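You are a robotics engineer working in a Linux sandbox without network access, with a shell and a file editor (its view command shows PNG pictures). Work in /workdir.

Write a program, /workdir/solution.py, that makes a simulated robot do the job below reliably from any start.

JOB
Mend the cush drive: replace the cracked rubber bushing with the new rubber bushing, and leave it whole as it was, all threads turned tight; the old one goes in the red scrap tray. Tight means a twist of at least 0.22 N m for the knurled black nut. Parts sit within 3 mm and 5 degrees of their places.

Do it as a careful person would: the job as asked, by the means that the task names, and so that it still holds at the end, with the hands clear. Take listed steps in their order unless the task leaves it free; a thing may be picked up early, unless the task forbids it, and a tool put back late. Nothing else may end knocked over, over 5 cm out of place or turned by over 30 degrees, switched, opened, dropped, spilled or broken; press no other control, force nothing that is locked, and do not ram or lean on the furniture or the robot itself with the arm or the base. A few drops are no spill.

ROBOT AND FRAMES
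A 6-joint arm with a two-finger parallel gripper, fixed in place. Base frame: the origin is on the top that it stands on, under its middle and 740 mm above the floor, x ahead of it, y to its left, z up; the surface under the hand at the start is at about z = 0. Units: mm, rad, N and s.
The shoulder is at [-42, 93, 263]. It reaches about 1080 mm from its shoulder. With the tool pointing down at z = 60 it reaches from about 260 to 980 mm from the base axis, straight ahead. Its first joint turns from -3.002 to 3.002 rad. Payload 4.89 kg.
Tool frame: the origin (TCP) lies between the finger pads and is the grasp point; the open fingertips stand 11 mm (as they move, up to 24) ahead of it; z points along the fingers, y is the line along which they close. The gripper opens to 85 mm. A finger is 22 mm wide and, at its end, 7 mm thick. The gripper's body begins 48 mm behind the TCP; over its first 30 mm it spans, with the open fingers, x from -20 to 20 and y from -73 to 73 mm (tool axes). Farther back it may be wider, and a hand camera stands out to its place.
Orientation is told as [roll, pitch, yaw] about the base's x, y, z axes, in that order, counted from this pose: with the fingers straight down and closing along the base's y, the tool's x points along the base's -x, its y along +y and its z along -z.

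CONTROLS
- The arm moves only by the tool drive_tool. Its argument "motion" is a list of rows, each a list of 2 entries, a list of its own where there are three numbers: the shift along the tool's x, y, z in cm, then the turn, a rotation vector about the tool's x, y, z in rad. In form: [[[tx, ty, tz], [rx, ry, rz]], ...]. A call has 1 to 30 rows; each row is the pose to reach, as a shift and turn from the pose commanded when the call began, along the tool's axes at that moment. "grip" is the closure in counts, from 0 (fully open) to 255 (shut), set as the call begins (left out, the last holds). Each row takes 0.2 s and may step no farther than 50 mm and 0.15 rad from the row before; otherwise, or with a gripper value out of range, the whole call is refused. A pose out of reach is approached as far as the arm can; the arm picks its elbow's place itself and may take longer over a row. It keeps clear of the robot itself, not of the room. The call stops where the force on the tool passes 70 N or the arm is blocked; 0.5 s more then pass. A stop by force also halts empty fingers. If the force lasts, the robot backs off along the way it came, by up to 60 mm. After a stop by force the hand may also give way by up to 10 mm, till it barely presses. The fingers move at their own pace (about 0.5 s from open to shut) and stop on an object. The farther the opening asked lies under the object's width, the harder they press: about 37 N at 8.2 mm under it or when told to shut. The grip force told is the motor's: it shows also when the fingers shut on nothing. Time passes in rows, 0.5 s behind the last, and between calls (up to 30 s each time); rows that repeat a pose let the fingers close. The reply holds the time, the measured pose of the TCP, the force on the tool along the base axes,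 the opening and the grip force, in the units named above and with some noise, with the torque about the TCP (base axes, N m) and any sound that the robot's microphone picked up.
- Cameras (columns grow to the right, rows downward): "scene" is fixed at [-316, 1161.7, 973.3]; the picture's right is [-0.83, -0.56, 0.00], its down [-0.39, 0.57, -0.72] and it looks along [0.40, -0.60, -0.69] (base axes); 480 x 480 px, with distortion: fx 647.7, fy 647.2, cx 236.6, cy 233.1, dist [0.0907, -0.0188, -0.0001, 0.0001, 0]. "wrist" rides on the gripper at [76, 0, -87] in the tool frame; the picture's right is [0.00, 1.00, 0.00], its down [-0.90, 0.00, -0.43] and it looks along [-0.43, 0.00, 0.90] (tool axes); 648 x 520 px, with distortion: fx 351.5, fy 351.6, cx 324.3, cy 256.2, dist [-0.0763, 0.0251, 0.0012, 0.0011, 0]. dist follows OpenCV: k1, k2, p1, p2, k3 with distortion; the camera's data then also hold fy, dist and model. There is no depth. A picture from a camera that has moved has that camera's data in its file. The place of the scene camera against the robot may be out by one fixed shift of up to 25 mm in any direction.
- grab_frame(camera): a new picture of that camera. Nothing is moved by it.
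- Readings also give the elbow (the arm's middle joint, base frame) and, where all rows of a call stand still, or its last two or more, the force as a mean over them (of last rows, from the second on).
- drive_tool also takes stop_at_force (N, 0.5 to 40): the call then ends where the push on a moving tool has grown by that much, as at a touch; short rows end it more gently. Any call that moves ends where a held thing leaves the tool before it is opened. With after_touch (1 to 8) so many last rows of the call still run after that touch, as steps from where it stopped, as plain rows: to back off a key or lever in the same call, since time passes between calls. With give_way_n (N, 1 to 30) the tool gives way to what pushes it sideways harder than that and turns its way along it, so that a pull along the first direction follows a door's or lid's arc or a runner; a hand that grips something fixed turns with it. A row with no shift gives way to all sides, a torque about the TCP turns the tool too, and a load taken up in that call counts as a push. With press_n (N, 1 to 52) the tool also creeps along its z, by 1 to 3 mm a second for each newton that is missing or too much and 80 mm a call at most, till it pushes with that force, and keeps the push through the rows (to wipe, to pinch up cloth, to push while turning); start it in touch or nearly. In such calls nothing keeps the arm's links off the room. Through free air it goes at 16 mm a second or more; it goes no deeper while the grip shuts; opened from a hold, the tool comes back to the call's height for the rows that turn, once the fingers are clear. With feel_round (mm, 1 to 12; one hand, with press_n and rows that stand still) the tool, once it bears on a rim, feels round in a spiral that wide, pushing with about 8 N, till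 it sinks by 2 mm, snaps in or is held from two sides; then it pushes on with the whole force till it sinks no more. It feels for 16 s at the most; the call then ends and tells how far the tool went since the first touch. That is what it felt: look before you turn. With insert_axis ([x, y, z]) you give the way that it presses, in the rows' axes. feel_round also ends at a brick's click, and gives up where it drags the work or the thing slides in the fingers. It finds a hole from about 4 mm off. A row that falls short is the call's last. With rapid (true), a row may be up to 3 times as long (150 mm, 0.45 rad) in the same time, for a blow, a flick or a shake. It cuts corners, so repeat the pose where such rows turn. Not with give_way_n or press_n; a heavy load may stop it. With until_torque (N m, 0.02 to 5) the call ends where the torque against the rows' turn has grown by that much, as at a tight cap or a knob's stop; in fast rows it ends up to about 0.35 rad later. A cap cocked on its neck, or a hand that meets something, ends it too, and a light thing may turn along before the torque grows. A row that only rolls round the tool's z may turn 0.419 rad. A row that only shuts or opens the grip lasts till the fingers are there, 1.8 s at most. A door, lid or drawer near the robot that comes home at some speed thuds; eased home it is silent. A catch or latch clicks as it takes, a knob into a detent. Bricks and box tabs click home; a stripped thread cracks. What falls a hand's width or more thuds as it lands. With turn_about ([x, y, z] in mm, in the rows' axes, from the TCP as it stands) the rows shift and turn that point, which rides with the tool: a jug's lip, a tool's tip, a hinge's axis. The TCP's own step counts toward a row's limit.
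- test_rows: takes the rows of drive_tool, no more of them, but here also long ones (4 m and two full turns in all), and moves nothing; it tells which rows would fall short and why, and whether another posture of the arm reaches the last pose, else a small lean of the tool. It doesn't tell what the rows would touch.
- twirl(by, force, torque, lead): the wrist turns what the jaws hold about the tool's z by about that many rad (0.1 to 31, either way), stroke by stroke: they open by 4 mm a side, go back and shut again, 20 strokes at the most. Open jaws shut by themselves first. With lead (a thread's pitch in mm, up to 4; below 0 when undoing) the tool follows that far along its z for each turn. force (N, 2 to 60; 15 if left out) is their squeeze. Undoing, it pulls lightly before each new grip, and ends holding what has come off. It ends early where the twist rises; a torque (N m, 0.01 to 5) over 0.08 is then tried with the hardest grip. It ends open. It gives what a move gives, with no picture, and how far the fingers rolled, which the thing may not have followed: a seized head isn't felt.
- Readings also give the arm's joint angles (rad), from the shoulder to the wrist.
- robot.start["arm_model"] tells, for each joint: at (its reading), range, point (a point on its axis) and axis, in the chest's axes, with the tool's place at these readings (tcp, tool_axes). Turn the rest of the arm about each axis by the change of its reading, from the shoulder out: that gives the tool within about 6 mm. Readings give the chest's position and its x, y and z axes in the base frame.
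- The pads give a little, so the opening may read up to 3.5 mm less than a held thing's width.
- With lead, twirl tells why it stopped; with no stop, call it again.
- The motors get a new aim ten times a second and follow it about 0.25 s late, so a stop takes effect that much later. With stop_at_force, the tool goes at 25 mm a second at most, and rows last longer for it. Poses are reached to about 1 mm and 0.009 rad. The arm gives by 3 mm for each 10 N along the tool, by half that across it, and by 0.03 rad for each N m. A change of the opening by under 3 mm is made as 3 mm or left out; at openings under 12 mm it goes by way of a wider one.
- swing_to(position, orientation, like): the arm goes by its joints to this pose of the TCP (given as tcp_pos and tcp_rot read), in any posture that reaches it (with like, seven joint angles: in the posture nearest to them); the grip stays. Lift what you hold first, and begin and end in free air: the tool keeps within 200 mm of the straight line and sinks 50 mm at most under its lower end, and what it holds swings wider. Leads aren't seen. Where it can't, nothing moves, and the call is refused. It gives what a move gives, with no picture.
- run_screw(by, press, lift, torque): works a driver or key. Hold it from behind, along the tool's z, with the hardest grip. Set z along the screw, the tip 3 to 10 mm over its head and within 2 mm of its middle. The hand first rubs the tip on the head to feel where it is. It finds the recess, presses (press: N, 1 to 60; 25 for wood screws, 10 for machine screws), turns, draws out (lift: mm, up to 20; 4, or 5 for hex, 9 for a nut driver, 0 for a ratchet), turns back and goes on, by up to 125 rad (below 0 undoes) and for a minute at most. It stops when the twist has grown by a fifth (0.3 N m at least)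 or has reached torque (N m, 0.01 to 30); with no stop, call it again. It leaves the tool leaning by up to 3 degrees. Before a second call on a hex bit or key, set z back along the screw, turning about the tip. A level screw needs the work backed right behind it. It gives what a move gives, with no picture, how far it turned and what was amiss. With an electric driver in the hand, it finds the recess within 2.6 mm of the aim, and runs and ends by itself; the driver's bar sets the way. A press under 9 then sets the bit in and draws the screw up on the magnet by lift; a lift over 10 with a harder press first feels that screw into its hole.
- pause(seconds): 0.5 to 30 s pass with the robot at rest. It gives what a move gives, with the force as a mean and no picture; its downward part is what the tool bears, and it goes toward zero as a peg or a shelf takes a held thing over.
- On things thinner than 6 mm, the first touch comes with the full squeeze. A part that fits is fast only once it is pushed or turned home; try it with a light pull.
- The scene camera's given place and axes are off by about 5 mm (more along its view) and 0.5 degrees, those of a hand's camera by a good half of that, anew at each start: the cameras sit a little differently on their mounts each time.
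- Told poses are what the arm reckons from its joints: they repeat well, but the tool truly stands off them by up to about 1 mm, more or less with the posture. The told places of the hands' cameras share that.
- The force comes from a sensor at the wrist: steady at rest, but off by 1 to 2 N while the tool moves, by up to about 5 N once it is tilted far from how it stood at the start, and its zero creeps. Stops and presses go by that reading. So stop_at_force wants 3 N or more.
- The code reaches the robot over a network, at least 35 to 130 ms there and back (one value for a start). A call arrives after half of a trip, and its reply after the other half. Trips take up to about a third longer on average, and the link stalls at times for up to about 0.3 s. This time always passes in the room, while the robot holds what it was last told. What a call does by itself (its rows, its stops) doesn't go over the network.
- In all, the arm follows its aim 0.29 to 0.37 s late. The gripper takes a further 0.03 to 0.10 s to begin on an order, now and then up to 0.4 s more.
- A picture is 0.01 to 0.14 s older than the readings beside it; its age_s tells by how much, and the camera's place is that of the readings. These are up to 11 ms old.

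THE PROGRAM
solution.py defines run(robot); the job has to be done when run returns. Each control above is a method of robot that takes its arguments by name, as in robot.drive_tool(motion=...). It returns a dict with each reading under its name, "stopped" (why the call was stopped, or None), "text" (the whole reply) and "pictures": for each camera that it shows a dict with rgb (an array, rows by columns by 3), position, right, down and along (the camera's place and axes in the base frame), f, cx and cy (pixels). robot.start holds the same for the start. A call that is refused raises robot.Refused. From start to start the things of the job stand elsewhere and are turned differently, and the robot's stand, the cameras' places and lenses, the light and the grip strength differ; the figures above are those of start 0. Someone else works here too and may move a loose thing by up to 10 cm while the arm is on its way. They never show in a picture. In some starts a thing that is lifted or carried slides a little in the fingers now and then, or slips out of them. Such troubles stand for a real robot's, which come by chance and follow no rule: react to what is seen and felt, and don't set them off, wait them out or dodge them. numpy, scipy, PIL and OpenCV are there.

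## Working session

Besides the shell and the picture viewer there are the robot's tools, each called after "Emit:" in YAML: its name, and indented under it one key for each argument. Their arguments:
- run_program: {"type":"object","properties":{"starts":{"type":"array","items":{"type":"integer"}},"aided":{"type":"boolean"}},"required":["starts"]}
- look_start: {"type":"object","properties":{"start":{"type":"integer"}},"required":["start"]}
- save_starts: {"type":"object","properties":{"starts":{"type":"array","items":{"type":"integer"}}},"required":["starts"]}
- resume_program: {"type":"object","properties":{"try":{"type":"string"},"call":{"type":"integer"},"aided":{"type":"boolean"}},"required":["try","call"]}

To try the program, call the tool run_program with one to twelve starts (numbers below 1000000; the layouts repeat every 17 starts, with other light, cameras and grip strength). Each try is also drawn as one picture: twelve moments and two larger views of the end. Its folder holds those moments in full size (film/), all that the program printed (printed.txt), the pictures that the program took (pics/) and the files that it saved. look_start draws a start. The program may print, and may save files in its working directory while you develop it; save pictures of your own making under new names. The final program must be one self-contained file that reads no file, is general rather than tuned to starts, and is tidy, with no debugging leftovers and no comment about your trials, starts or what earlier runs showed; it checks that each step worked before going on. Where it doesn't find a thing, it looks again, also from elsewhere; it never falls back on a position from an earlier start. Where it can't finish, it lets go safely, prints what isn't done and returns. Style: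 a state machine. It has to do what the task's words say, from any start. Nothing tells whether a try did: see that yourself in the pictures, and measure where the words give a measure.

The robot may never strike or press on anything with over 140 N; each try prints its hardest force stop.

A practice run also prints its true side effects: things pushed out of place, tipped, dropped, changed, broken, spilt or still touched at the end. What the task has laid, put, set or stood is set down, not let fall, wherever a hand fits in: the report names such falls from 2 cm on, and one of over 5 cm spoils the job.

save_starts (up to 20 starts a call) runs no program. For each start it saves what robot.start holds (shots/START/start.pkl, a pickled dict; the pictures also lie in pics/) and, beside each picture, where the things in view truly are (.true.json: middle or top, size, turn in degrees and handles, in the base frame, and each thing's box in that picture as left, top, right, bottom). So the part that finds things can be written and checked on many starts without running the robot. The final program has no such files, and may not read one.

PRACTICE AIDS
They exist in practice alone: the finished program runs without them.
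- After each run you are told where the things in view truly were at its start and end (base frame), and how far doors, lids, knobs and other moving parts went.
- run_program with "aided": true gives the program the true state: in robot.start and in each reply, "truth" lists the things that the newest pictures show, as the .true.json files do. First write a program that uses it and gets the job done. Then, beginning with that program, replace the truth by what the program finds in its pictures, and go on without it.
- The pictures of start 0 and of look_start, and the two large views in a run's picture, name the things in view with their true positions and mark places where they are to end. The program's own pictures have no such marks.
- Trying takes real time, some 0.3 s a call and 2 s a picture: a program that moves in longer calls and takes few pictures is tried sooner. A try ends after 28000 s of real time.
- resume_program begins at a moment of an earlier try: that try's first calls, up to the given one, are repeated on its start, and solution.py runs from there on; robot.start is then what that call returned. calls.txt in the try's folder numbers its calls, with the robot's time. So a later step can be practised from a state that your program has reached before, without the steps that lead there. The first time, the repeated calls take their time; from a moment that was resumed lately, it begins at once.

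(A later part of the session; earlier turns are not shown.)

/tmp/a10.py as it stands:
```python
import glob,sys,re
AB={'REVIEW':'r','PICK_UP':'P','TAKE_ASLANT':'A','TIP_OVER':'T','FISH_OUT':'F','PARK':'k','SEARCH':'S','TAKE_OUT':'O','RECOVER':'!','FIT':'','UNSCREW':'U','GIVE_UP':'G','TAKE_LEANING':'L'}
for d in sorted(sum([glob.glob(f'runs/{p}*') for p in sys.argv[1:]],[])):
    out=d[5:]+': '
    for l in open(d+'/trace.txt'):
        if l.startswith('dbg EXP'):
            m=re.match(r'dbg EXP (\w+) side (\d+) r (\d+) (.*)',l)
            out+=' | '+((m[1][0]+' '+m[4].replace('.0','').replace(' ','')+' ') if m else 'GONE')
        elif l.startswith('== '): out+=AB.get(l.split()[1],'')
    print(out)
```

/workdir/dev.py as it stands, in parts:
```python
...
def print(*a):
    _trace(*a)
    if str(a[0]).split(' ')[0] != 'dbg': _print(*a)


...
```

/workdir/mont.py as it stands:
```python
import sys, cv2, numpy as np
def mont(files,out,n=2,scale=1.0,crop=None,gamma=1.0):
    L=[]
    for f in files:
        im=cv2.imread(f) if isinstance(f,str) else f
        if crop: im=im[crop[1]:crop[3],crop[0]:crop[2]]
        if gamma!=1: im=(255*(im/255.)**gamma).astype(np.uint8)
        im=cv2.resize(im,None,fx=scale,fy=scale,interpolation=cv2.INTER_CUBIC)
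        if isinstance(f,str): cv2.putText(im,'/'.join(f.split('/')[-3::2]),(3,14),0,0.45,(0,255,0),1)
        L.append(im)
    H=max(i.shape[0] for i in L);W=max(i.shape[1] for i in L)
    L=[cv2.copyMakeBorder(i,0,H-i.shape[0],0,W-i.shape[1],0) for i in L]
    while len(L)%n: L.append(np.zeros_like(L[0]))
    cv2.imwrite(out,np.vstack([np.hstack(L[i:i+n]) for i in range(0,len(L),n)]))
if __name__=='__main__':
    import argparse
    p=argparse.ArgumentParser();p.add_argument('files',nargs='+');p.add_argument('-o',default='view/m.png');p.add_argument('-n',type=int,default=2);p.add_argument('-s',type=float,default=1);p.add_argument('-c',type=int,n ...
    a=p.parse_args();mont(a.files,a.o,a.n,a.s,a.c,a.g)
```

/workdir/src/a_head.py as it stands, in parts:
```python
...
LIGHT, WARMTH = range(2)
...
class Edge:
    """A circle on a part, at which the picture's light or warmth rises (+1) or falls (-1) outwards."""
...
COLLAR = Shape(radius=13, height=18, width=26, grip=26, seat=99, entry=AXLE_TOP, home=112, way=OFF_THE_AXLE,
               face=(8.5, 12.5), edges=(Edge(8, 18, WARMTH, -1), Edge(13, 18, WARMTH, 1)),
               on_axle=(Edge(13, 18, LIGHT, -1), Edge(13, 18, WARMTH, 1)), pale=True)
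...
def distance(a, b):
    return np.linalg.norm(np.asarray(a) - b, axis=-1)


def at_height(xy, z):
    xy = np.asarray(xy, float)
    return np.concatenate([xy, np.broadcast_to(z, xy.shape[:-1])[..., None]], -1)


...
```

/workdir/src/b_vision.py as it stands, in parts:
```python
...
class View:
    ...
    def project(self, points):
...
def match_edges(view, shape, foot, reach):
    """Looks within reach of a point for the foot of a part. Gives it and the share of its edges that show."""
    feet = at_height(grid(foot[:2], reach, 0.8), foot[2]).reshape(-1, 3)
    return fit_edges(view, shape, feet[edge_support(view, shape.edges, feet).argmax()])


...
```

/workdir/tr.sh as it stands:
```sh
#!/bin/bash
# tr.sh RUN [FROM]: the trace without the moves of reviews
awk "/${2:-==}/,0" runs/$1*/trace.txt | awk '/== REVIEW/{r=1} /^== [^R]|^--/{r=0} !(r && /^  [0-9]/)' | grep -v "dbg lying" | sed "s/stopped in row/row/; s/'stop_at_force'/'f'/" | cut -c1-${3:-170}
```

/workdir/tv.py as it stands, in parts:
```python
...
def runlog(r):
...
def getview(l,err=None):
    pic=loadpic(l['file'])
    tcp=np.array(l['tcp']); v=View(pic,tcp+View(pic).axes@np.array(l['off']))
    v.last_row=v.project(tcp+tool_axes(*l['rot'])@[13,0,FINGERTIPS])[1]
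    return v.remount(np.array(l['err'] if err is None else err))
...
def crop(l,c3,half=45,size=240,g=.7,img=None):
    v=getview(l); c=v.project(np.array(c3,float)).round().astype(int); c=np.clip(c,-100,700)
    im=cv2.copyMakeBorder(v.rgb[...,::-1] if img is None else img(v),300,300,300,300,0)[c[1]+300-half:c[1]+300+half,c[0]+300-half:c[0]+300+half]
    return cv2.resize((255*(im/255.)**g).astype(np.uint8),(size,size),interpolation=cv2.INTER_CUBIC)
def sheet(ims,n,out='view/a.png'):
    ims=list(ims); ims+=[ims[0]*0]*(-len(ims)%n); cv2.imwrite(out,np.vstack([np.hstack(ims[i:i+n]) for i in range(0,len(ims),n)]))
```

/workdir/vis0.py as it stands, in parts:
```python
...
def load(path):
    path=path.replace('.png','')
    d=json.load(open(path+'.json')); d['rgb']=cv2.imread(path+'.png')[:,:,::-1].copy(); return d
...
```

```bash
cd /workdir && nproc && ./tr.sh 040_start46 "== PICK_UP collar" | tail -150 | cut -c1-190
```

```text
2
  635 t1064.5 11r  p[609.1,-447.3,75.4] r[0.0,0.0,-2.3] q1.4 F[0.6,-0.3,-0.8] T0.01 w34.0  
  636 t1068.5 16r  p[491.0,-356.6,171.4] r[0.0,0.0,-2.36] q1.4 F[0.7,-0.1,-0.7] T0.02 w34.0  
  637 t1069.9 3r  p[448.9,-399.1,171.1] r[0.0,0.002,-2.36] q1.3 F[1.0,0.1,-0.5] T0.03 w34.0  
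  638 t1071.1 2r  p[448.0,-399.0,128.2] r[0.0,0.002,-2.36] q1.3 F[0.4,-0.3,-0.3] T0.04 w34.0  
  639 t1072.6 2r {'grip': 129} p[448.0,-399.1,128.3] r[0.0,0.002,-2.36] q1.3 F[0.47,-0.28,0.34] T0.04 w42.2  
  640 t1074.4 5r  p[448.0,-399.1,128.3] r[0.0,0.002,-2.36] q1.3 F[0.49,-0.27,0.42] T0.04 w42.2  
  641 t1075.8 2r {'grip': 105} p[448.0,-399.0,128.2] r[0.0,0.002,-2.36] q1.3 F[0.47,-0.31,0.41] T0.04 w50.0  
  642 t1077.0 2r  p[448.0,-399.5,168.4] r[0.0,0.002,-2.36] q1.3 F[0.2,-0.4,-0.5] T0.01 w50.0  
  643 t1078.2 2r  p[448.0,-399.3,184.3] r[0.0,0.002,-2.36] q1.3 F[0.7,-0.6,-0.4] T0.0 w50.0  
  644 t1082.8 0r {'seconds': 4} p[448.0,-399.4,184.3] r[0.0,0.002,-2.36] q1.3 F[0.68,-0.35,-0.42] T0.01 w50.0  
== REVIEW nut (after call 644)
dbg seat 0.16 [2. 2. 0.]
dbg stray 1.0 [ 407.  -425.7   12. ]
dbg EXP nut side 90 r 60 None
-- nut ASTRAY LYING [ 407.  -425.7] foot 0.0 yaw 0 goal HOME tries 1 (after call 661)
== FISH_OUT nut (after call 661)
dbg fish [1.5, 3.4, 0.25, 0.0]
  662 t1106.4 2r {'grip': 93} p[493.6,-355.2,339.8] r[0.002,-0.002,0.676] q-1.6 F[0.42,0.01,0.03] T0.01 w54.0  
  663 t1109.2 10r  p[493.5,-355.4,340.2] r[0.002,-0.005,-2.672] q1.7 F[0.4,-0.2,0.1] T0.0 w54.0  
  664 t1111.2 6r  p[403.3,-426.9,184.4] r[0.002,-0.003,-2.874] q1.7 F[0.9,-0.1,0.7] T0.04 w54.0  
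  665 t1112.6 3r  p[403.2,-426.7,184.0] r[-0.002,0.246,-2.874] q1.6 F[0.5,0.2,1.0] T0.04 w54.0  
  666 t1121.4 17r {'f': 6} p[403.6,-427.0,21.6] r[0.0,0.25,-2.875] q1.6 F[0.7,0.2,2.8] T0.06 w54.0 TOUCH ['the forearm leant on something,up to 38 N','hardest press of ba
  667 t1122.4 1r  p[403.8,-426.7,22.6] r[0.004,0.251,-2.875] q1.6 F[0.1,-0.2,1.3] T0.05 w54.0  ['hardest press of base,trunk or arm so far: 31 N']
  668 t1123.8 2r {'grip': 255} p[403.2,-427.0,24.4] r[0.0,0.249,-2.874] q1.6 F[-0.07,0.31,5.04] T0.05 w33.3  ['hardest press of base,trunk or arm so far: 31 N']
  669 t1127.0 2r {'f': 15} p[402.9,-426.8,82.5] r[0.002,0.249,-2.874] q1.6 F[0.7,0.1,0.2] T0.04 w33.3  ['hardest press of base,trunk or arm so far: 31 N']
-- nut HAND LYING [ 407.  -425.7] foot 0.0 yaw 0 goal BENCH tries 1 (after call 669)
== PARK nut (after call 669)
  670 t1132.8 23r  p[619.6,-445.1,75.7] r[0.002,0.002,-2.599] q1.7 F[0.3,-0.5,-0.5] T0.03 w33.3  ['hardest press of base,trunk or arm so far: 31 N']
  671 t1134.2 3r  p[619.6,-445.1,75.7] r[0.004,0.003,-1.824] q1.0 F[0.2,0.0,-0.7] T0.02 w33.3  ['hardest press of base,trunk or arm so far: 31 N']
  672 t1137.8 14r {'f': 4} p[619.8,-445.6,27.2] r[0.004,0.003,-1.824] q1.0 F[0.4,-0.4,0.5] T0.04 w33.3 TOUCH ['hardest press of base,trunk or arm so far: 31 N']
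  673 t1139.2 2r {'grip': 119} p[619.3,-444.9,27.3] r[0.004,0.003,-1.822] q1.0 F[0.56,-0.05,0.51] T0.04 w45.1  ['hardest press of base,trunk or arm so far: 31 N']
  674 t1140.4 2r  p[619.7,-445.2,72.7] r[0.004,0.003,-1.824] q1.0 F[1.0,-0.5,-0.1] T0.01 w45.1  ['hardest press of base,trunk or arm so far: 31 N']
== REVIEW nut (after call 674)
dbg seat 0.17 [2. 2. 0.]
dbg stray 0.71 [ 275.  -398.7   18. ]
dbg make_out 0.25 -0.54 0.0 None
dbg make_out 0.09 -0.52 0.65 None
dbg make_out 0.31 -0.55 -0.12 None
dbg make_out 0.21 -0.97 -0.56 None
dbg make_out 0.09 -0.51 0.66 None
-- nut ASTRAY LYING [ 275.  -398.7] foot 0.0 yaw 75 goal BENCH tries 2 (after call 694)
== FISH_OUT nut (after call 694)
dbg fish [14.2, 3.67, -0.25, -8.0]
  695 t1172.1 2r {'grip': 93} p[275.1,-398.8,99.4] r[0.0,0.0,-2.463] q1.1 F[0.52,-0.01,0.52] T0.04 w54.4  ['hardest press of base,trunk or arm so far: 31 N']
  696 t1173.5 3r  p[275.3,-398.8,184.2] r[0.0,0.0,-2.463] q1.1 F[0.4,-0.4,-0.2] T0.0 w54.4  ['hardest press of base,trunk or arm so far: 31 N']
  697 t1174.9 3r  p[285.9,-392.8,184.2] r[0.0,-0.002,-2.616] q1.3 F[0.3,-0.3,0.2] T0.03 w54.4  ['hardest press of base,trunk or arm so far: 31 N']
  698 t1176.3 3r  p[286.1,-392.6,183.7] r[0.0,-0.25,-2.616] q1.4 F[0.0,-0.4,-0.2] T-0.01 w54.4  ['hardest press of base,trunk or arm so far: 31 N']
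  699 t1183.7 16r {'f': 6} p[286.1,-392.6,36.9] r[0.006,-0.249,-2.616] q1.4 F[1.0,-0.6,0.1] T-0.02 w54.4 TOUCH ['hardest press of base,trunk or arm so far: 31 N']
  700 t1184.7 1r  p[286.0,-392.8,39.1] r[0.006,-0.249,-2.616] q1.4 F[0.5,-0.9,-0.4] T-0.03 w54.4  ['hardest press of base,trunk or arm so far: 31 N']
  701 t1186.3 2r {'grip': 255} p[286.2,-392.9,39.2] r[0.0,-0.251,-2.615] q1.4 F[0.58,-0.82,-0.37] T-0.03 w0.0  ['hardest press of base,trunk or arm so far: 31 N']
FISH_OUT (nut): the fingers missed it
== RECOVER nut (after call 701)
  702 t1187.7 2r {'grip': 231} p[286.2,-392.9,39.2] r[0.0,-0.251,-2.615] q1.4 F[0.47,-0.88,-0.5] T-0.03 w8.1  ['hardest press of base,trunk or arm so far: 31 N']
  703 t1188.9 2r  p[286.2,-392.6,79.6] r[0.0,-0.251,-2.615] q1.4 F[0.5,-0.8,-0.8] T-0.05 w8.1  ['hardest press of base,trunk or arm so far: 31 N']
  704 t1190.5 4r  p[286.2,-393.0,184.3] r[0.0,-0.001,-2.614] q1.3 F[0.5,-0.3,-0.2] T0.0 w8.1  ['hardest press of base,trunk or arm so far: 31 N']
== REVIEW nut (after call 704)
dbg seat 0.15 [ 2.  2. -3.]
dbg stray 0.69 [ 302.  -458.7   18. ]
dbg make_out 0.23 -1.01 -0.44 None
dbg make_out 0.19 -1.0 -0.44 None
-- nut ASTRAY LYING [ 302.  -458.7] foot 0.0 yaw 75 goal BENCH tries 4 (after call 723)
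== FISH_OUT nut (after call 723)
dbg fish [42.8, 0.52, 0.5, 8.0]
  724 t1221.3 2r {'grip': 93} p[301.7,-459.2,99.3] r[-0.004,0.002,-2.47] q1.1 F[0.3,0.01,0.76] T0.03 w54.0  ['hardest press of base,trunk or arm so far: 31 N']
  725 t1222.7 3r  p[301.7,-459.2,184.8] r[-0.002,0.002,-2.47] q1.1 F[0.7,-0.5,-0.2] T-0.01 w54.0  ['hardest press of base,trunk or arm so far: 31 N']
  726 t1225.2 9r  p[301.8,-459.1,184.4] r[0.002,-0.004,0.489] q-1.8 F[0.5,-0.4,0.1] T0.02 w54.0  ['hardest press of base,trunk or arm so far: 31 N']
  727 t1226.4 2r  p[315.4,-450.9,184.7] r[0.002,-0.004,0.524] q-1.8 F[0.1,-0.6,0.5] T0.03 w54.0  ['hardest press of base,trunk or arm so far: 31 N']
  728 t1228.2 5r  p[314.9,-450.6,184.5] r[-0.002,0.498,0.522] q-1.6 F[0.8,-1.3,-0.7] T-0.12 w54.0  ['hardest press of base,trunk or arm so far: 31 N']
  729 t1235.0 17r {'f': 6} p[316.0,-450.7,43.2] r[-0.002,0.497,0.523] q-1.6 F[1.0,-0.6,-0.2] T-0.09 w54.0 TOUCH ['hardest press of base,trunk or arm so far: 31 N']
  730 t1236.0 1r  p[316.0,-450.9,44.2] r[-0.002,0.496,0.522] q-1.6 F[0.9,-0.7,-0.5] T-0.12 w54.0  ['hardest press of base,trunk or arm so far: 31 N']
  731 t1237.6 2r {'grip': 255} p[315.7,-450.6,44.7] r[-0.004,0.496,0.522] q-1.6 F[1.08,-1.19,-0.09] T-0.13 w0.0  ['hardest press of base,trunk or arm so far: 31 N']
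FISH_OUT (nut): the fingers missed it
== RECOVER nut (after call 731)
  732 t1239.0 2r {'grip': 231} p[315.7,-450.6,44.7] r[-0.004,0.496,0.522] q-1.6 F[1.06,-1.27,-0.22] T-0.15 w8.1  ['hardest press of base,trunk or arm so far: 31 N']
  733 t1240.2 2r  p[315.8,-451.1,84.7] r[-0.004,0.496,0.522] q-1.6 F[0.4,-0.9,-1.0] T-0.1 w8.1  ['hardest press of base,trunk or arm so far: 31 N']
  734 t1242.0 5r  p[316.4,-450.6,184.6] r[0.0,0.002,0.524] q-1.8 F[0.7,-0.5,0.2] T0.01 w8.1  ['hardest press of base,trunk or arm so far: 31 N']
== REVIEW nut (after call 734)
dbg seat 0.15 [ 2.   1.  -1.5]
dbg stray 0.69 [ 302.  -458.7   18. ]
dbg make_out 0.08 -0.51 0.6 None
dbg make_out 0.19 -0.5 0.61 None
dbg make_out 0.2 -0.9 -0.44 None
-- nut ASTRAY LYING [ 302.  -458.7] foot 0.0 yaw 75 goal BENCH tries 6 (after call 753)
== FISH_OUT nut (after call 753)
dbg fish [23.74, 0.52, 0.5, 8.0]
  754 t1271.7 2r {'grip': 93} p[301.7,-458.9,99.3] r[0.003,0.0,-2.463] q1.1 F[0.53,0.05,0.74] T0.06 w54.0  ['hardest press of base,trunk or arm so far: 31 N']
  755 t1273.1 3r  p[301.7,-458.2,183.7] r[0.003,0.0,-2.463] q1.1 F[0.2,-0.5,0.1] T0.03 w54.0  ['hardest press of base,trunk or arm so far: 31 N']
  756 t1275.7 9r  p[301.8,-458.2,183.7] r[0.003,0.0,0.491] q-1.8 F[1.4,0.0,0.0] T0.01 w54.0  ['hardest press of base,trunk or arm so far: 31 N']
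  757 t1276.9 2r  p[315.6,-451.1,183.7] r[0.003,0.0,0.525] q-1.8 F[0.7,-0.3,-0.1] T0.02 w54.0  ['hardest press of base,trunk or arm so far: 31 N']
  758 t1278.7 5r  p[315.7,-450.8,183.7] r[0.0,0.499,0.523] q-1.6 F[0.7,-0.9,0.0] T-0.1 w54.0  ['hardest press of base,trunk or arm so far: 31 N']
  759 t1286.1 16r {'f': 6} p[316.7,-451.4,36.6] r[-0.007,0.501,0.522] q-1.6 F[0.6,-0.6,-0.2] T-0.08 w54.0 TOUCH ['hardest press of base,trunk or arm so far: 31 N']
  760 t1287.1 1r  p[315.5,-450.6,37.7] r[-0.007,0.501,0.522] q-1.6 F[0.8,-1.1,-0.3] T-0.13 w54.0  ['hardest press of base,trunk or arm so far: 31 N']
  761 t1288.7 2r {'grip': 255} p[315.8,-450.6,38.0] r[-0.002,0.503,0.525] q-1.6 F[0.97,-1.0,-0.07] T-0.12 w0.0  ['hardest press of base,trunk or arm so far: 31 N']
FISH_OUT (nut): the fingers missed it
== RECOVER nut (after call 761)
  762 t1289.9 2r {'grip': 231} p[315.8,-450.6,38.0] r[-0.002,0.503,0.525] q-1.6 F[0.78,-1.04,-0.26] T-0.11 w8.1  ['hardest press of base,trunk or arm so far: 31 N']
  763 t1291.1 2r  p[315.9,-450.6,78.0] r[-0.002,0.503,0.525] q-1.6 F[0.6,-0.8,-0.6] T-0.11 w8.1  ['hardest press of base,trunk or arm so far: 31 N']
  764 t1292.9 5r  p[315.9,-450.0,184.1] r[-0.005,0.002,0.525] q-1.8 F[0.8,0.2,0.1] T0.02 w8.1  ['hardest press of base,trunk or arm so far: 31 N']
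== REVIEW nut (after call 764)
dbg seat 0.15 [ 2.   1.  -1.5]
dbg stray 0.68 [ 299.  -458.7   18. ]
dbg make_out 0.08 -0.51 0.6 None
dbg make_out 0.2 -0.51 0.61 None
dbg make_out 0.21 -0.95 -0.45 None
-- nut ASTRAY LYING [ 299.  -458.7] foot 0.0 yaw 75 goal BENCH tries 8 (after call 783)
== FISH_OUT nut (after call 783)
dbg fish [18.4, 0.52, 0.5, 8.0]
  784 t1322.8 2r {'grip': 93} p[298.7,-459.1,99.2] r[0.0,-0.002,-2.468] q1.1 F[0.83,-0.27,0.66] T0.05 w54.0  ['hardest press of base,trunk or arm so far: 31 N']
  785 t1324.2 3r  p[299.4,-458.4,184.2] r[0.0,-0.002,-2.468] q1.1 F[0.9,-0.2,-0.2] T0.02 w54.0  ['hardest press of base,trunk or arm so far: 31 N']
  786 t1326.8 9r  p[299.0,-459.1,183.8] r[0.002,0.003,0.496] q-1.8 F[0.5,-0.2,0.6] T0.04 w54.0  ['hardest press of base,trunk or arm so far: 31 N']
  787 t1328.0 2r  p[312.3,-450.7,183.8] r[0.002,0.004,0.52] q-1.8 F[0.8,-0.5,0.6] T0.03 w54.0  ['hardest press of base,trunk or arm so far: 31 N']
  788 t1329.8 5r  p[312.7,-451.1,183.9] r[0.0,0.499,0.52] q-1.6 F[0.8,-1.2,-0.6] T-0.13 w54.0  ['hardest press of base,trunk or arm so far: 31 N']
  789 t1337.4 16r {'f': 6} p[312.9,-450.5,35.1] r[-0.007,0.501,0.518] q-1.6 F[0.9,-0.8,-0.5] T-0.1 w54.0 TOUCH ['hardest press of base,trunk or arm so far: 31 N']
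  790 t1338.3 1r  p[312.8,-450.5,36.2] r[-0.005,0.501,0.518] q-1.6 F[1.1,-0.8,-0.6] T-0.11 w54.0  ['hardest press of base,trunk or arm so far: 31 N']
  791 t1340.0 2r {'grip': 255} p[313.0,-450.5,36.4] r[-0.002,0.503,0.52] q-1.6 F[1.24,-0.91,-0.5] T-0.1 w0.0  ['hardest press of base,trunk or arm so far: 31 N']
FISH_OUT (nut): the fingers missed it
== RECOVER nut (after call 791)
  792 t1341.3 2r {'grip': 231} p[313.0,-450.5,36.3] r[-0.002,0.503,0.52] q-1.6 F[1.15,-0.93,-0.66] T-0.11 w8.1  ['hardest press of base,trunk or arm so far: 31 N']
  793 t1342.5 2r  p[313.0,-450.7,76.4] r[-0.002,0.503,0.52] q-1.6 F[1.1,-1.4,-0.8] T-0.17 w8.1  ['hardest press of base,trunk or arm so far: 31 N']
  794 t1344.3 5r  p[312.6,-450.3,183.9] r[-0.002,0.0,0.522] q-1.8 F[0.9,-0.4,-0.1] T0.04 w8.1  ['hardest press of base,trunk or arm so far: 31 N']
== REVIEW nut (after call 794)
dbg seat 0.15 [2. 2. 0.]
dbg stray 0.65 [ 263.  -407.7   18. ]
dbg make_out 0.23 -0.55 -0.21 None
dbg make_out 0.14 -0.52 0.62 None
dbg make_out 0.21 -0.92 -0.55 None
dbg make_out 0.21 -0.51 0.64 None
-- nut ASTRAY LYING [ 263.  -407.7] foot 0.0 yaw 75 goal BENCH tries 10 (after call 813)
== FISH_OUT nut (after call 813)
dbg fish [16.25, 3.67, -0.25, -8.0]
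  814 t1374.7 2r {'grip': 93} p[262.8,-407.9,98.9] r[-0.003,0.0,-2.478] q1.1 F[0.61,0.06,0.54] T0.06 w54.4  ['hardest press of base,trunk or arm so far: 31 N']
  815 t1376.1 3r  p[262.7,-407.8,183.9] r[-0.003,0.0,-2.478] q1.1 F[0.8,0.0,0.0] T0.02 w54.4  ['hardest press of base,trunk or arm so far: 31 N']
  816 t1377.5 3r  p[273.1,-402.2,183.9] r[-0.003,0.0,-2.614] q1.2 F[0.4,-0.3,-0.2] T0.04 w54.4  ['hardest press of base,trunk or arm so far: 31 N']
  817 t1378.9 3r  p[273.1,-402.2,184.3] r[0.0,-0.248,-2.614] q1.4 F[0.6,-0.7,-0.1] T-0.02 w54.4  ['hardest press of base,trunk or arm so far: 31 N']
  818 t1385.9 17r {'f': 6} p[273.5,-402.9,40.7] r[0.007,-0.248,-2.615] q1.4 F[0.7,-0.4,-0.3] T-0.02 w54.4 TOUCH ['hardest press of base,trunk or arm so far: 31 N']
  819 t1386.9 1r  p[273.1,-401.6,41.9] r[-0.002,-0.251,-2.613] q1.4 F[1.0,-0.9,-0.3] T-0.04 w54.4  ['hardest press of base,trunk or arm so far: 31 N']
  820 t1388.5 2r {'grip': 255} p[273.3,-401.7,42.0] r[-0.002,-0.251,-2.613] q1.4 F[1.02,-0.84,-0.37] T-0.05 w0.0  ['hardest press of base,trunk or arm so far: 31 N']
FISH_OUT (nut): the fingers missed it
== RECOVER nut (after call 820)
  821 t1389.9 2r {'grip': 231} p[273.3,-401.8,42.0] r[-0.002,-0.251,-2.613] q1.4 F[1.02,-0.81,-0.39] T-0.04 w8.1  ['hardest press of base,trunk or arm so far: 31 N']
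  822 t1391.1 2r  p[272.7,-401.5,81.9] r[-0.002,-0.251,-2.613] q1.4 F[0.7,-0.3,-0.6] T-0.04 w8.1  ['hardest press of base,trunk or arm so far: 31 N']
  823 t1392.7 4r  p[272.2,-401.0,184.2] r[0.0,-0.005,-2.613] q1.2 F[0.8,0.0,-0.1] T0.03 w8.1  ['hardest press of base,trunk or arm so far: 31 N']
== REVIEW nut (after call 823)
dbg seat 0.17 [ 2.  2. -1.]
dbg stray 0.65 [ 620.  -446.7   12. ]
dbg make_out 0.88 -0.68 -0.65 Sighting(xy=array([ 619.1, -448.4]), stance=<Stance.INVERTED: 3>, yaw=0.0)
-- nut BENCH INVERTED [ 619.1 -448.4] foot 0.0 yaw 0 goal BENCH tries 12 (after call 841)
-- nut BENCH INVERTED [ 619.1 -448.4] foot 0.0 yaw 0 goal HOME tries 12 (after call 841)
== GIVE_UP nut (after call 841)
dbg EXP gone nut
```

```bash
cd /workdir && cat /tmp/p4.py; python3 /tmp/a10.py 040 | cut -c1-600
```

```text
# practice experiment: where do small parts end when they fall over the drive?
_N = [0]
_WAY = np.array([(4, 140), (36, 140), (46, 103), (90, 103)], float)
def _exp_fit(job):
    arm, part, rng = job.arm, job.part, job.arm.robot.rng
    x = direction(job.tray.mean(0) - job.axle); x += wrap(job.drive_yaw - x, QUARTER)
    k = int(rng.integers(0, 3)); side = x + QUARTER * k
    r = rng.choice([rng.uniform(9, 35), rng.uniform(58, 84)]); foot = 140 if r < 40 else 103
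    xy = job.axle + r * heading(side)
    job.carry(job.axle, 146, side if k == 1 else job.easiest(job.axle, side + np.array([0, np.pi])))
    arm.move(at_height(xy, 146 + job.hang)); arm.move(at_height(xy, foot + job.hang))
    arm.open_to(arm.width + 8, rise=0); arm.roll(0, hold=4); part.place = Place.LOST; part.xy = xy
    job.withdraw(); job.robot.pause(seconds=4)
    _N[0] += 1; part.tries = 0; job.snags = []
    seen = None
    st = job.review()
    for l in open('log.jsonl').readlines()[-12:]:
        for t in _json.loads(l)['truth']:
            if t['name'] == _NAMES[part.name] and _json.loads(l)['n'] > job.robot.n - 22: seen = t
    if seen is None:
        seen = next((t for t in job.robot.r.grab_frame(camera='scene').get('truth', []) if t['name'] == _NAMES[part.name]), None); job.robot.n += 1
    A = np.array([heading(x), heading(x + QUARTER)])
    out = None if seen is None else ((A @ (np.array(seen['centre'][:2]) - job.axle)).round().tolist(), seen['centre'][2], seen['tilt'])
    print('dbg EXP', part.name, 'side', 90 * k, 'r', round(r), out)
    if _N[0] >= 11: return State.DONE
    if seen is not None and (seen['centre'][2] < -20 or not arm.reaches(np.array(seen['centre'][:2]))): return _exp_lost(job)
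    if part.place is Place.HOME: part.place = Place.PERCHED
    return st
def _exp_lost(job):
    print('dbg EXP gone', job.part.name)
    if job.part is job.nut: return State.DONE
    job.collar.place = Place.LOST; job.moves[:] = [(job.nut, Place.HOME)]; job.withdraw(); job.take_stock(job.look_round()); job.views_before = job.views
    return State.NEXT_MOVE
_init = Job.__init__
def _exp_init(job, robot):
    _init(job, robot); job.moves = [(job.nut, Place.BENCH), (job.collar, Place.BENCH), (job.collar, Place.HOME)]
Job.__init__, Job.fit, Job.give_up, Job.MOST_TRIES = _exp_init, _exp_fit, _exp_lost, 11
040_start33: UkrOkrPr | c ([48,8],101,180) FkrPr | c ([55,2],101,0) FkrSPr | c ([32,111],13,90) FkrPATrPr | c ([75,111],13,90) FkrPATrPr | c ([-51,1],101,0) FkrSPr | c ([104,-1],13,90) FkrSPAFkrPAkrPATrPr | c ([60,-1],101,1) FkrPr | c ([-260,54],13,90) PAFkrSPAF!rSPAFkrPAkrPATrPr | c ([-57,0],105,89) FkrSPAFkrPAkrPATrPr | c ([4,101],13,90) F!rFkrPATrPr | c ([58,0],101,180) 
040_start37: UkrOkrPr | c ([3,26],102,66) FkrSPATrPr | c ([112,36],9,180) FkrPr | c None Pr | c ([388,200],13,90)  | GONEPr | n ([-22,7],103,43) FkrPr | n None FkrPATrPATrPr | n ([1,92],7,0) FkrPr | n ([-59,1],99,1) FkrPr | n ([91,9],12,161) FkrPATrPATrPr | n ([-428,616],-733,0)  | GONE
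040_start39: UkrOkrPr | c ([19,109],13,90) FkrPATrPr | c ([98,31],13,90) FkrPATrPr | c None FkrPr | c ([97,-33],9,180) FkrSPr | c ([47,-1],101,0) FkrSPr | c ([113,14],13,90) FkrSPATrPr | c ([6,45],101,0) FkrPr | c ([145,199],13,90) FkrPATrPr | c ([3,38],105,87) FkrPATrPr | c ([-139,120],13,90) PATrPr | c ([-39,-19],107,122) 
040_start44: UkrOkrPr | c ([-79,155],13,90) FkrSPATrPr | c ([-45,-0],101,180) FkrPr | c ([-193,13],13,90) PAFkrSPATrPr | c ([55,-5],101,180) FkrPr | c ([45,1],101,0) FkrSPr | c ([-16,145],13,90) FkrSPATrPr | c ([-105,21],9,0) FkrPr | c ([52,119],13,90) PAFkrSPATrPr | c ([-1574,-2442],-727,90)  | GONEPr | n ([128,5],18,120) FkrPATrPATrPr | n ([108,-3],7,180) 
040_start46: UkrOkrPr | c ([-106,-5],9,180) FkrFkrPr | c ([-120,8],9,0) FkrSPr | c ([29,-0],102,59) FkrPATrPr | c ([88,-9],13,155) FkrP!rS!rSG | GONEPr | n ([23,4],104,40) FkrPr | n None FkrF!rF!rF!rF!rF!rG | GONE
040_start47: UkrOkrPr | c ([90,-23],13,90) FkrSPATrPr | c ([128,-2],13,90) FkrSPATrPr | c ([3,93],9,0) FkrSPr | c ([-59,-1],101,1) FkrSPr | c ([-46,-3],101,180) FkrSPr | c ([-1,28],102,126) FkrSPATrPr | c ([3,28],102,50) FkrPr | c ([113,-9],13,90) FkrPATrPr | c ([-48,-3],101,180) FkrPr | c ([-0,49],101,180) FkrP!rPr | c ([51,-6],101,0) 
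```

```bash
cd /workdir && grep -l "leant on" runs/0[34]*/trace.txt; grep -h "leant on" runs/0[34]*/trace.txt | cut -c1-260 | head -20; ls runs/040_start46 | head -30; python3 /tmp/a8.py 040 2>&1 | tail
```

```text
runs/036_start39/trace.txt
runs/036_start44/trace.txt
runs/036_start47/trace.txt
runs/037_start30/trace.txt
runs/037_start31/trace.txt
runs/037_start33/trace.txt
runs/037_start40/trace.txt
runs/037_start45/trace.txt
runs/037_start46/trace.txt
runs/040_start46/trace.txt
  304 t490.9 17r {'stop_at_force': 5} p[450.0,-74.5,30.8] r[0.004,0.787,1.405] q-1.5 F[2.1,-0.7,1.0] T-0.28 w28.1 TOUCH ['the wrist leant on something,up to 5 N']
  974 t1629.7 17r {'stop_at_force': 5} p[755.8,-58.6,69.1] r[-0.035,1.119,1.625] q-1.7 F[0.7,3.7,-5.5] T-0.16 w34.1 stopped in row 2: the arm was blocked (forearm on something outside); the commanded pose is now the measured one ['the forearm leant on somethin
  218 t344.2 17r {'stop_at_force': 5} p[253.0,746.9,30.4] r[-0.002,0.789,-0.41] q1.2 F[0.1,0.7,1.4] T0.03 w26.7 TOUCH ['the forearm leant on something,up to 8 N']
  705 t1121.6 17r {'stop_at_force': 5} p[188.9,759.8,81.2] r[-0.049,1.124,3.119] q-1.8 F[0.6,-0.2,-0.1] T0.12 w33.2 stopped in row 2: the arm was blocked (forearm on something outside); the commanded pose is now the measured one ['the forearm leant on somethin
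  745 t1187.0 17r {'stop_at_force': 5} p[110.9,748.7,106.2] r[-0.035,1.122,-2.649] q-2.5 F[-0.3,1.1,-1.0] T-0.03 w33.9 stopped in row 1: the arm was blocked (forearm on something outside); the commanded pose is now the measured one ['the forearm leant on somet
  746 t1189.3 1r {'stop_at_force': 40} p[112.0,748.7,144.4] r[-0.03,1.122,-2.648] q-2.5 F[-0.3,1.3,-1.5] T-0.08 w33.9  ['the forearm leant on something,up to 23 N','hardest press of base,trunk or arm so far: 79 N']
  785 t1254.9 17r {'stop_at_force': 5} p[194.9,759.9,80.9] r[-0.044,1.119,3.117] q-1.8 F[0.2,0.2,-0.6] T0.06 w33.2 stopped in row 2: the arm was blocked (forearm on something outside); the commanded pose is now the measured one ['the forearm leant on something
  824 t1318.2 10r  p[113.4,746.1,108.6] r[-0.007,1.124,-2.619] q-2.5 F[-0.4,1.8,-0.9] T-0.14 w33.9  ['the forearm leant on something,up to 9 N','hardest press of base,trunk or arm so far: 79 N']
  825 t1319.5 17r {'stop_at_force': 5} p[111.4,748.0,109.4] r[-0.028,1.129,-2.636] q-2.5 F[-0.5,1.1,-1.0] T-0.06 w33.9 stopped in row 1: the arm was blocked (forearm on something outside); the commanded pose is now the measured one ['the forearm leant on somet
  826 t1321.8 1r {'stop_at_force': 40} p[112.2,748.3,147.7] r[-0.026,1.127,-2.634] q-2.5 F[-0.6,1.4,-1.1] T-0.11 w33.9  ['the forearm leant on something,up to 23 N','hardest press of base,trunk or arm so far: 79 N']
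  865 t1386.8 17r {'stop_at_force': 5} p[194.0,760.2,82.0] r[-0.044,1.119,3.124] q-1.8 F[0.1,0.5,-0.2] T0.02 w33.2 stopped in row 2: the arm was blocked (forearm on something outside); the commanded pose is now the measured one ['the forearm leant on something
  291 t478.1 17r {'stop_at_force': 5} p[521.0,555.0,25.4] r[0.003,0.787,-0.068] q0.5 F[0.3,-0.4,3.7] T-0.05 w25.2 TOUCH ['the forearm leant on something,up to 4 N']
  549 t828.2 1r {'stop_at_force': 7} p[481.0,377.7,24.1] r[0.003,-0.002,-1.28] q1.8 F[0.6,-1.5,0.7] T0.01 w47.3  ['the forearm leant on something,up to 6 N']
  396 t620.4 17r {'stop_at_force': 5} p[218.5,707.6,67.1] r[-0.035,1.119,3.067] q-1.7 F[1.4,0.7,5.4] T-0.06 w34.0 stopped in row 3: the arm was blocked (forearm on something outside); the commanded pose is now the measured one ['the forearm leant on something,
  644 t1000.2 17r {'stop_at_force': 5} p[219.9,707.4,65.6] r[-0.04,1.121,3.058] q-1.7 F[2.6,0.5,5.6] T-0.02 w33.1 stopped in row 3: the arm was blocked (forearm on something outside); the commanded pose is now the measured one ['the forearm leant on something,
  725 t1128.8 17r {'stop_at_force': 5} p[260.5,707.8,93.0] r[0.028,0.766,0.373] q0.5 F[-1.0,-0.9,-4.8] T-0.08 w33.6 stopped in row 2: the arm was blocked (forearm on something outside); the commanded pose is now the measured one ['the forearm leant on somethin
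  1087 t1676.7 17r {'stop_at_force': 5} p[131.6,704.3,24.0] r[-0.007,1.121,0.122] q0.5 F[-1.8,0.5,-4.2] T0.04 w34.0 TOUCH ['the forearm leant on something,up to 8 N','hardest press of base,trunk or arm so far: 82 N']
  811 t1277.6 17r {'stop_at_force': 5} p[509.2,-563.3,25.5] r[0.002,0.789,-1.848] q0.5 F[0.3,1.1,2.5] T0.04 w25.2 TOUCH ['the forearm leant on something,up to 6 N']
  660 t1020.3 17r {'stop_at_force': 5} p[752.9,171.6,38.7] r[-0.005,1.119,-1.492] q0.9 F[-0.9,1.6,-1.0] T-0.11 w33.6 TOUCH ['the forearm leant on something,up to 14 N']
  205 t350.0 17r {'stop_at_force': 5} p[633.3,-431.2,22.9] r[0.003,1.124,-2.37] q0.9 F[0.2,0.2,3.7] T0.02 w32.9 TOUCH ['the forearm leant on something,up to 11 N']
calls.txt
film
film.png
log.jsonl
moves.jsonl
pics
printed.txt
solution.py
state_100.txt
state_134.txt
state_166.txt
state_17.txt
state_198.txt
state_232.txt
state_262.txt
state_266.txt
state_299.txt
state_331.txt
state_370.txt
state_404.txt
state_438.txt
state_460.txt
state_510.txt
state_560.txt
state_594.txt
state_626.txt
state_661.txt
state_69.txt
state_694.txt
state_723.txt
040_start33 leaflet [53, 218, 133] by 2 calls 382 401 FISH_OUT tcp [81, 104, 36] yaw 105 lean -0.241 w 46.5 [[98, 48, 271], [254, 86, 251]]
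040_start37 red scrap [211, -16, 15] by 3 calls 432 486 FISH_OUT tcp [130, -15, 22] yaw 0 lean 0.252 w 54.4 
040_start39 red scrap [210, -15, 15] by 2 calls 517 535 PICK_UP tcp [111, -144, 26] yaw 62 lean -0.002 w 40.5 
040_start39 red scrap [212, -15, 15] by 3 calls 687 705 PICK_UP tcp [111, -147, 26] yaw 62 lean -0.004 w 40.5 
040_start44 red scrap [210, -15, 15] by 2 calls 863 881 PICK_UP tcp [-156, -1, 25] yaw -49 lean 0.002 w 32.8 
040_start46 leaflet [-21, 275, 133] by 36 calls 631 680 FISH_OUT tcp [12, 111, 22] yaw 60 lean 0.25 w 54.0 [[42, 163, 256], [188, 232, 255]]
040_start46 leaflet [-9, 308, 133] by 2 calls 694 709 FISH_OUT tcp [120, 170, 37] yaw 75 lean -0.249 w 54.4 [[106, 112, 271], [249, 186, 267]]
```

```bash
cd /workdir && cat > /tmp/v1.py <<'E'
import sys; sys.path.insert(0,'/workdir')
from tv import *
L=runlog('040_start46')
ns=[n for n in L if 644<n<700]
print(ns)
ims=[]
for n in ns[:6]+ns[6:12]:
    v=getview(L[n]); im=v.rgb[...,::-1].copy()
    for p,c in (([275,-398.7,18],(0,0,255)),([302,-458.7,18],(0,255,0)),([407,-425.7,12],(255,0,0))):
        u=v.project(np.array(p,float)).round().astype(int); cv2.circle(im,tuple(map(int,u)),8,c,2)
    ims.append(cv2.resize(im,(432,346)))
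sheet([ims[i] for i in (3,4,5,9,10,11)],3)
E
python3 /tmp/v1.py
```

```text
[649, 651, 653, 656, 658, 660, 680, 682, 684, 687, 689, 691, 694]
```

View /workdir/view/a.png

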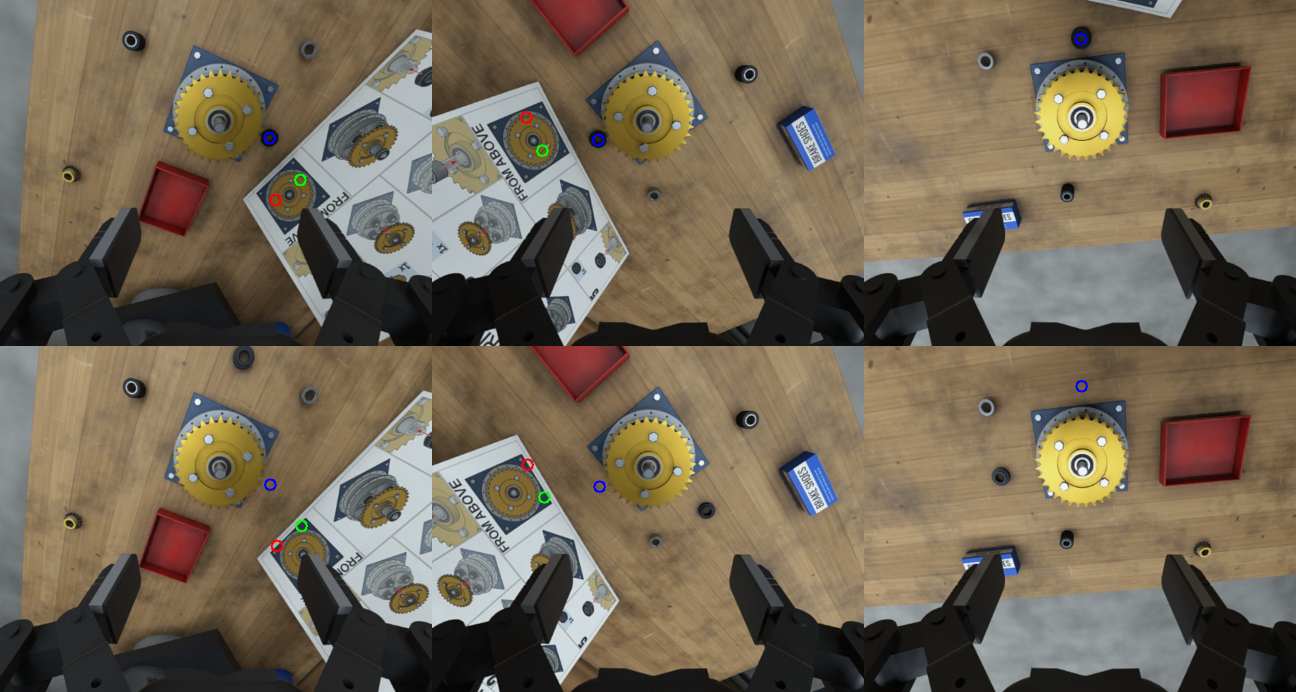

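```bash
cd /workdir && cat > /tmp/c1.py <<'E'
import sys; sys.path.insert(0,'/workdir')
from tv import *
import pickle
from multiprocessing import Pool
def one(d):
    out=[]
    try: L=runlog(d)
    except Exception as e: return out
    for n,l in L.items():
        if l['cam']!='wrist' or l['tcp'][2]>125: continue
        for name,sh in (('axle collar',COLLAR),):
            t=l['T'].get(name)
            if not t or 'centre' not in t: continue
            c=np.array(t['centre'])
            if c[2]>16 or distance(c[:2],l['tcp'][:2])>110: continue
            out.append((d,n,l,c,t['tilt'],t['yaw']))
    return out
ds=[d for d in sorted(glob.glob('/workdir/runs/0*')) if os.path.exists(d+'/log.jsonl') and os.path.exists(d+'/pics')]
print(len(ds))
with Pool(2) as p: R=sum(p.map(one,ds),[])
print(len(R), sum(abs(r[4]-90)<20 for r in R))
pickle.dump(R,open('/tmp/collars.pkl','wb'))
E
python3 /tmp/c1.py; df -h /workdir | tail -1
```

```text
90
911 351
/dev/vda        252G  6.5G   75G   8% /
```

```bash
cd /workdir && cat > /tmp/c2.py <<'E'
import sys; sys.path.insert(0,'/workdir')
from tv import *
import pickle
from multiprocessing import Pool
R=pickle.load(open('/tmp/collars.pkl','rb'))
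M={'warm':COLLAR,
 'light':replace(COLLAR,edges=(Edge(8,18,LIGHT,1),Edge(13,18,LIGHT,-1))),
 'mixA':replace(COLLAR,edges=(Edge(8,18,LIGHT,1),Edge(13,18,WARMTH,1))),
 'mixB':replace(COLLAR,edges=(Edge(8,18,WARMTH,-1),Edge(13,18,LIGHT,-1))),
 }
def one(r):
    d,n,l,c,tilt,yaw=r
    v=getview(l); o={}
    for k,m in M.items():
        f,s=match_edges(v,m,at_height(c[:2]+[3,-2],0),16); o[k]=(s,f[:2]-c[:2])
    return o
with Pool(2) as p: O=p.map(one,R)
pickle.dump(O,open('/tmp/collars_o.pkl','wb'))
up=np.array([min(r[4],180-r[4])<5 and r[3][2]<10 for r in R]); ly=np.array([abs(r[4]-90)<5 for r in R])
hov=np.array([r[2]['tcp'][2]<70 for r in R])
for k in M:
    s=np.array([o[k][0] for o in O]); e=np.array([o[k][1] for o in O])
    for nm,m in (('up',up&~hov),('hover',up&hov),('lying',ly)):
        print(k,nm,m.sum(),'share pct',np.percentile(s[m],[0,1,5,25,50,75,95,99,100]).round(2),'err',np.percentile(distance(e[m],0),[50,90,99,100]).round(1))
E
time python3 /tmp/c2.py
```

```text
warm up 392 share pct [0.49 0.55 0.64 0.92 0.98 1.   1.   1.   1.  ] err [0.6 1.  1.5 2.2]
warm hover 165 share pct [0.49 0.52 0.69 0.79 0.84 0.88 0.93 0.96 1.  ] err [0.6 1.1 1.9 2.4]
warm lying 351 share pct [0.05 0.06 0.08 0.14 0.23 0.3  0.38 0.41 0.42] err [ 2.3 16.9 17.9 19.5]
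light up 392 share pct [0.35 0.58 0.83 0.91 0.96 0.99 1.   1.   1.  ] err [0.6 1.1 1.5 2.3]
light hover 165 share pct [0.38 0.56 0.65 0.7  0.76 0.81 0.88 0.92 0.95] err [0.6 1.1 2.1 2.4]
light lying 351 share pct [0.09 0.1  0.12 0.17 0.2  0.23 0.3  0.34 0.35] err [13.7 16.9 18.6 20. ]
mixA up 392 share pct [0.42 0.65 0.84 0.91 0.96 0.99 1.   1.   1.  ] err [0.6 1.1 1.5 2.2]
mixA hover 165 share pct [0.53 0.57 0.64 0.72 0.78 0.82 0.91 0.97 0.98] err [0.6 1.1 1.9 2.4]
mixA lying 351 share pct [0.   0.07 0.11 0.16 0.18 0.22 0.3  0.35 0.39] err [13.4 15.5 18.8 20.8]
mixB up 392 share pct [0.41 0.59 0.67 0.92 0.97 1.   1.   1.   1.  ] err [0.6 1.  1.5 2.2]
mixB hover 165 share pct [0.43 0.53 0.64 0.77 0.81 0.85 0.9  0.93 0.95] err [0.6 1.1 2.1 2.3]
mixB lying 351 share pct [0.   0.   0.08 0.12 0.17 0.24 0.3  0.34 0.35] err [15.9 18.7 20.9 26.2]
real	2m24.806s
user	4m4.098s
sys	0m31.895s
```

```bash
cd /workdir && cat > /tmp/c3.py <<'E'
import sys; sys.path.insert(0,'/workdir')
from tv import *
import pickle
R=pickle.load(open('/tmp/collars.pkl','rb')); O=pickle.load(open('/tmp/collars_o.pkl','rb'))
up=np.array([min(r[4],180-r[4])<5 and r[3][2]<10 for r in R]); ly=np.array([abs(r[4]-90)<5 for r in R])
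hov=np.array([r[2]['tcp'][2]<70 for r in R])
S={k:np.array([o[k][0] for o in O]) for k in O[0]}
for ks in (('warm','light'),('warm','mixA'),('mixA','mixB'),('warm','light','mixA','mixB')):
    s=np.max([S[k] for k in ks],0)
    print(ks,[np.percentile(s[m],[0,1,5,50,99,100]).round(2) for m in (up&~hov,up&hov,ly)])
s=np.maximum(S['warm'],S['light'])
idx=[i for i in np.argsort(s) if up[i] and not hov[i]][:8]+[i for i in np.argsort(S['warm']) if up[i] and not hov[i]][:8]
ims=[]
for i in idx:
    d,n,l,c,t,y=R[i]; print(d[-12:],n,l['tcp'],c,{k:round(S[k][i],2) for k in S})
    ims.append(crop(l,c,half=40,size=200))
sheet(ims,8)
E
python3 /tmp/c3.py
```

```text
('warm', 'light') [array([0.49, 0.85, 0.9 , 0.99, 1.  , 1.  ]), array([0.49, 0.66, 0.72, 0.84, 0.96, 1.  ]), array([0.09, 0.1 , 0.13, 0.25, 0.41, 0.42])]
('warm', 'mixA') [array([0.49, 0.75, 0.89, 0.99, 1.  , 1.  ]), array([0.53, 0.63, 0.7 , 0.85, 0.97, 1.  ]), array([0.06, 0.09, 0.13, 0.26, 0.41, 0.42])]
('mixA', 'mixB') [array([0.44, 0.81, 0.89, 0.99, 1.  , 1.  ]), array([0.53, 0.63, 0.69, 0.82, 0.97, 0.98]), array([0.06, 0.08, 0.13, 0.22, 0.35, 0.39])]
('warm', 'light', 'mixA', 'mixB') [array([0.49, 0.86, 0.92, 0.99, 1.  , 1.  ]), array([0.53, 0.66, 0.72, 0.85, 0.97, 1.  ]), array([0.1 , 0.11, 0.15, 0.27, 0.41, 0.42])]
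s/022_start8 72 [495.2, -218.9, 71.2] [ 425. -165.    9.] {'warm': np.float64(0.49), 'light': np.float64(0.41), 'mixA': np.float64(0.44), 'mixB': np.float64(0.41)}
s/022_start8 96 [488.3, -236.8, 77.2] [ 425. -165.    9.] {'warm': np.float64(0.5), 'light': np.float64(0.35), 'mixA': np.float64(0.42), 'mixB': np.float64(0.48)}
/038_start33 531 [96.0, 427.1, 99.0] [ 66. 378.   9.] {'warm': np.float64(0.61), 'light': np.float64(0.67), 'mixA': np.float64(0.66), 'mixB': np.float64(0.61)}
/040_start46 563 [610.6, -456.3, 98.4] [ 530. -528.    9.] {'warm': np.float64(0.7), 'light': np.float64(0.77), 'mixA': np.float64(0.83), 'mixB': np.float64(0.68)}
/035_start38 101 [539.7, -525.0, 103.4] [ 540. -525.    9.] {'warm': np.float64(0.61), 'light': np.float64(0.85), 'mixA': np.float64(0.86), 'mixB': np.float64(0.62)}
/040_start33 235 [65.0, 377.0, 102.8] [ 65. 378.   9.] {'warm': np.float64(0.77), 'light': np.float64(0.86), 'mixA': np.float64(1.0), 'mixB': np.float64(0.6)}
/035_start33 99 [244.0, 700.6, 103.2] [244. 699.   9.] {'warm': np.float64(0.62), 'light': np.float64(0.86), 'mixA': np.float64(0.93), 'mixB': np.float64(0.64)}
/035_start38 237 [540.1, -524.6, 102.0] [ 540. -525.    9.] {'warm': np.float64(0.64), 'light': np.float64(0.86), 'mixA': np.float64(0.86), 'mixB': np.float64(0.65)}
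s/022_start8 72 [495.2, -218.9, 71.2] [ 425. -165.    9.] {'warm': np.float64(0.49), 'light': np.float64(0.41), 'mixA': np.float64(0.44), 'mixB': np.float64(0.41)}
s/022_start8 96 [488.3, -236.8, 77.2] [ 425. -165.    9.] {'warm': np.float64(0.5), 'light': np.float64(0.35), 'mixA': np.float64(0.42), 'mixB': np.float64(0.48)}
/038_start33 201 [246.5, 699.9, 103.0] [245. 697.   9.] {'warm': np.float64(0.5), 'light': np.float64(0.95), 'mixA': np.float64(0.94), 'mixB': np.float64(0.51)}
/038_start45 1469 [789.0, 78.3, 103.4] [789.  78.   9.] {'warm': np.float64(0.53), 'light': np.float64(0.95), 'mixA': np.float64(0.99), 'mixB': np.float64(0.57)}
/038_start45 376 [452.6, -24.7, 102.5] [454. -24.   9.] {'warm': np.float64(0.55), 'light': np.float64(0.98), 'mixA': np.float64(0.99), 'mixB': np.float64(0.66)}
/038_start33 99 [247.3, 700.3, 102.7] [245. 699.   9.] {'warm': np.float64(0.58), 'light': np.float64(0.92), 'mixA': np.float64(0.89), 'mixB': np.float64(0.62)}
/040_start46 441 [529.8, -527.4, 102.6] [ 530. -528.    9.] {'warm': np.float64(0.59), 'light': np.float64(0.96), 'mixA': np.float64(0.83), 'mixB': np.float64(0.75)}
/040_start46 166 [530.2, -534.2, 102.7] [ 532. -534.    9.] {'warm': np.float64(0.59), 'light': np.float64(0.96), 'mixA': np.float64(0.81), 'mixB': np.float64(0.73)}
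```

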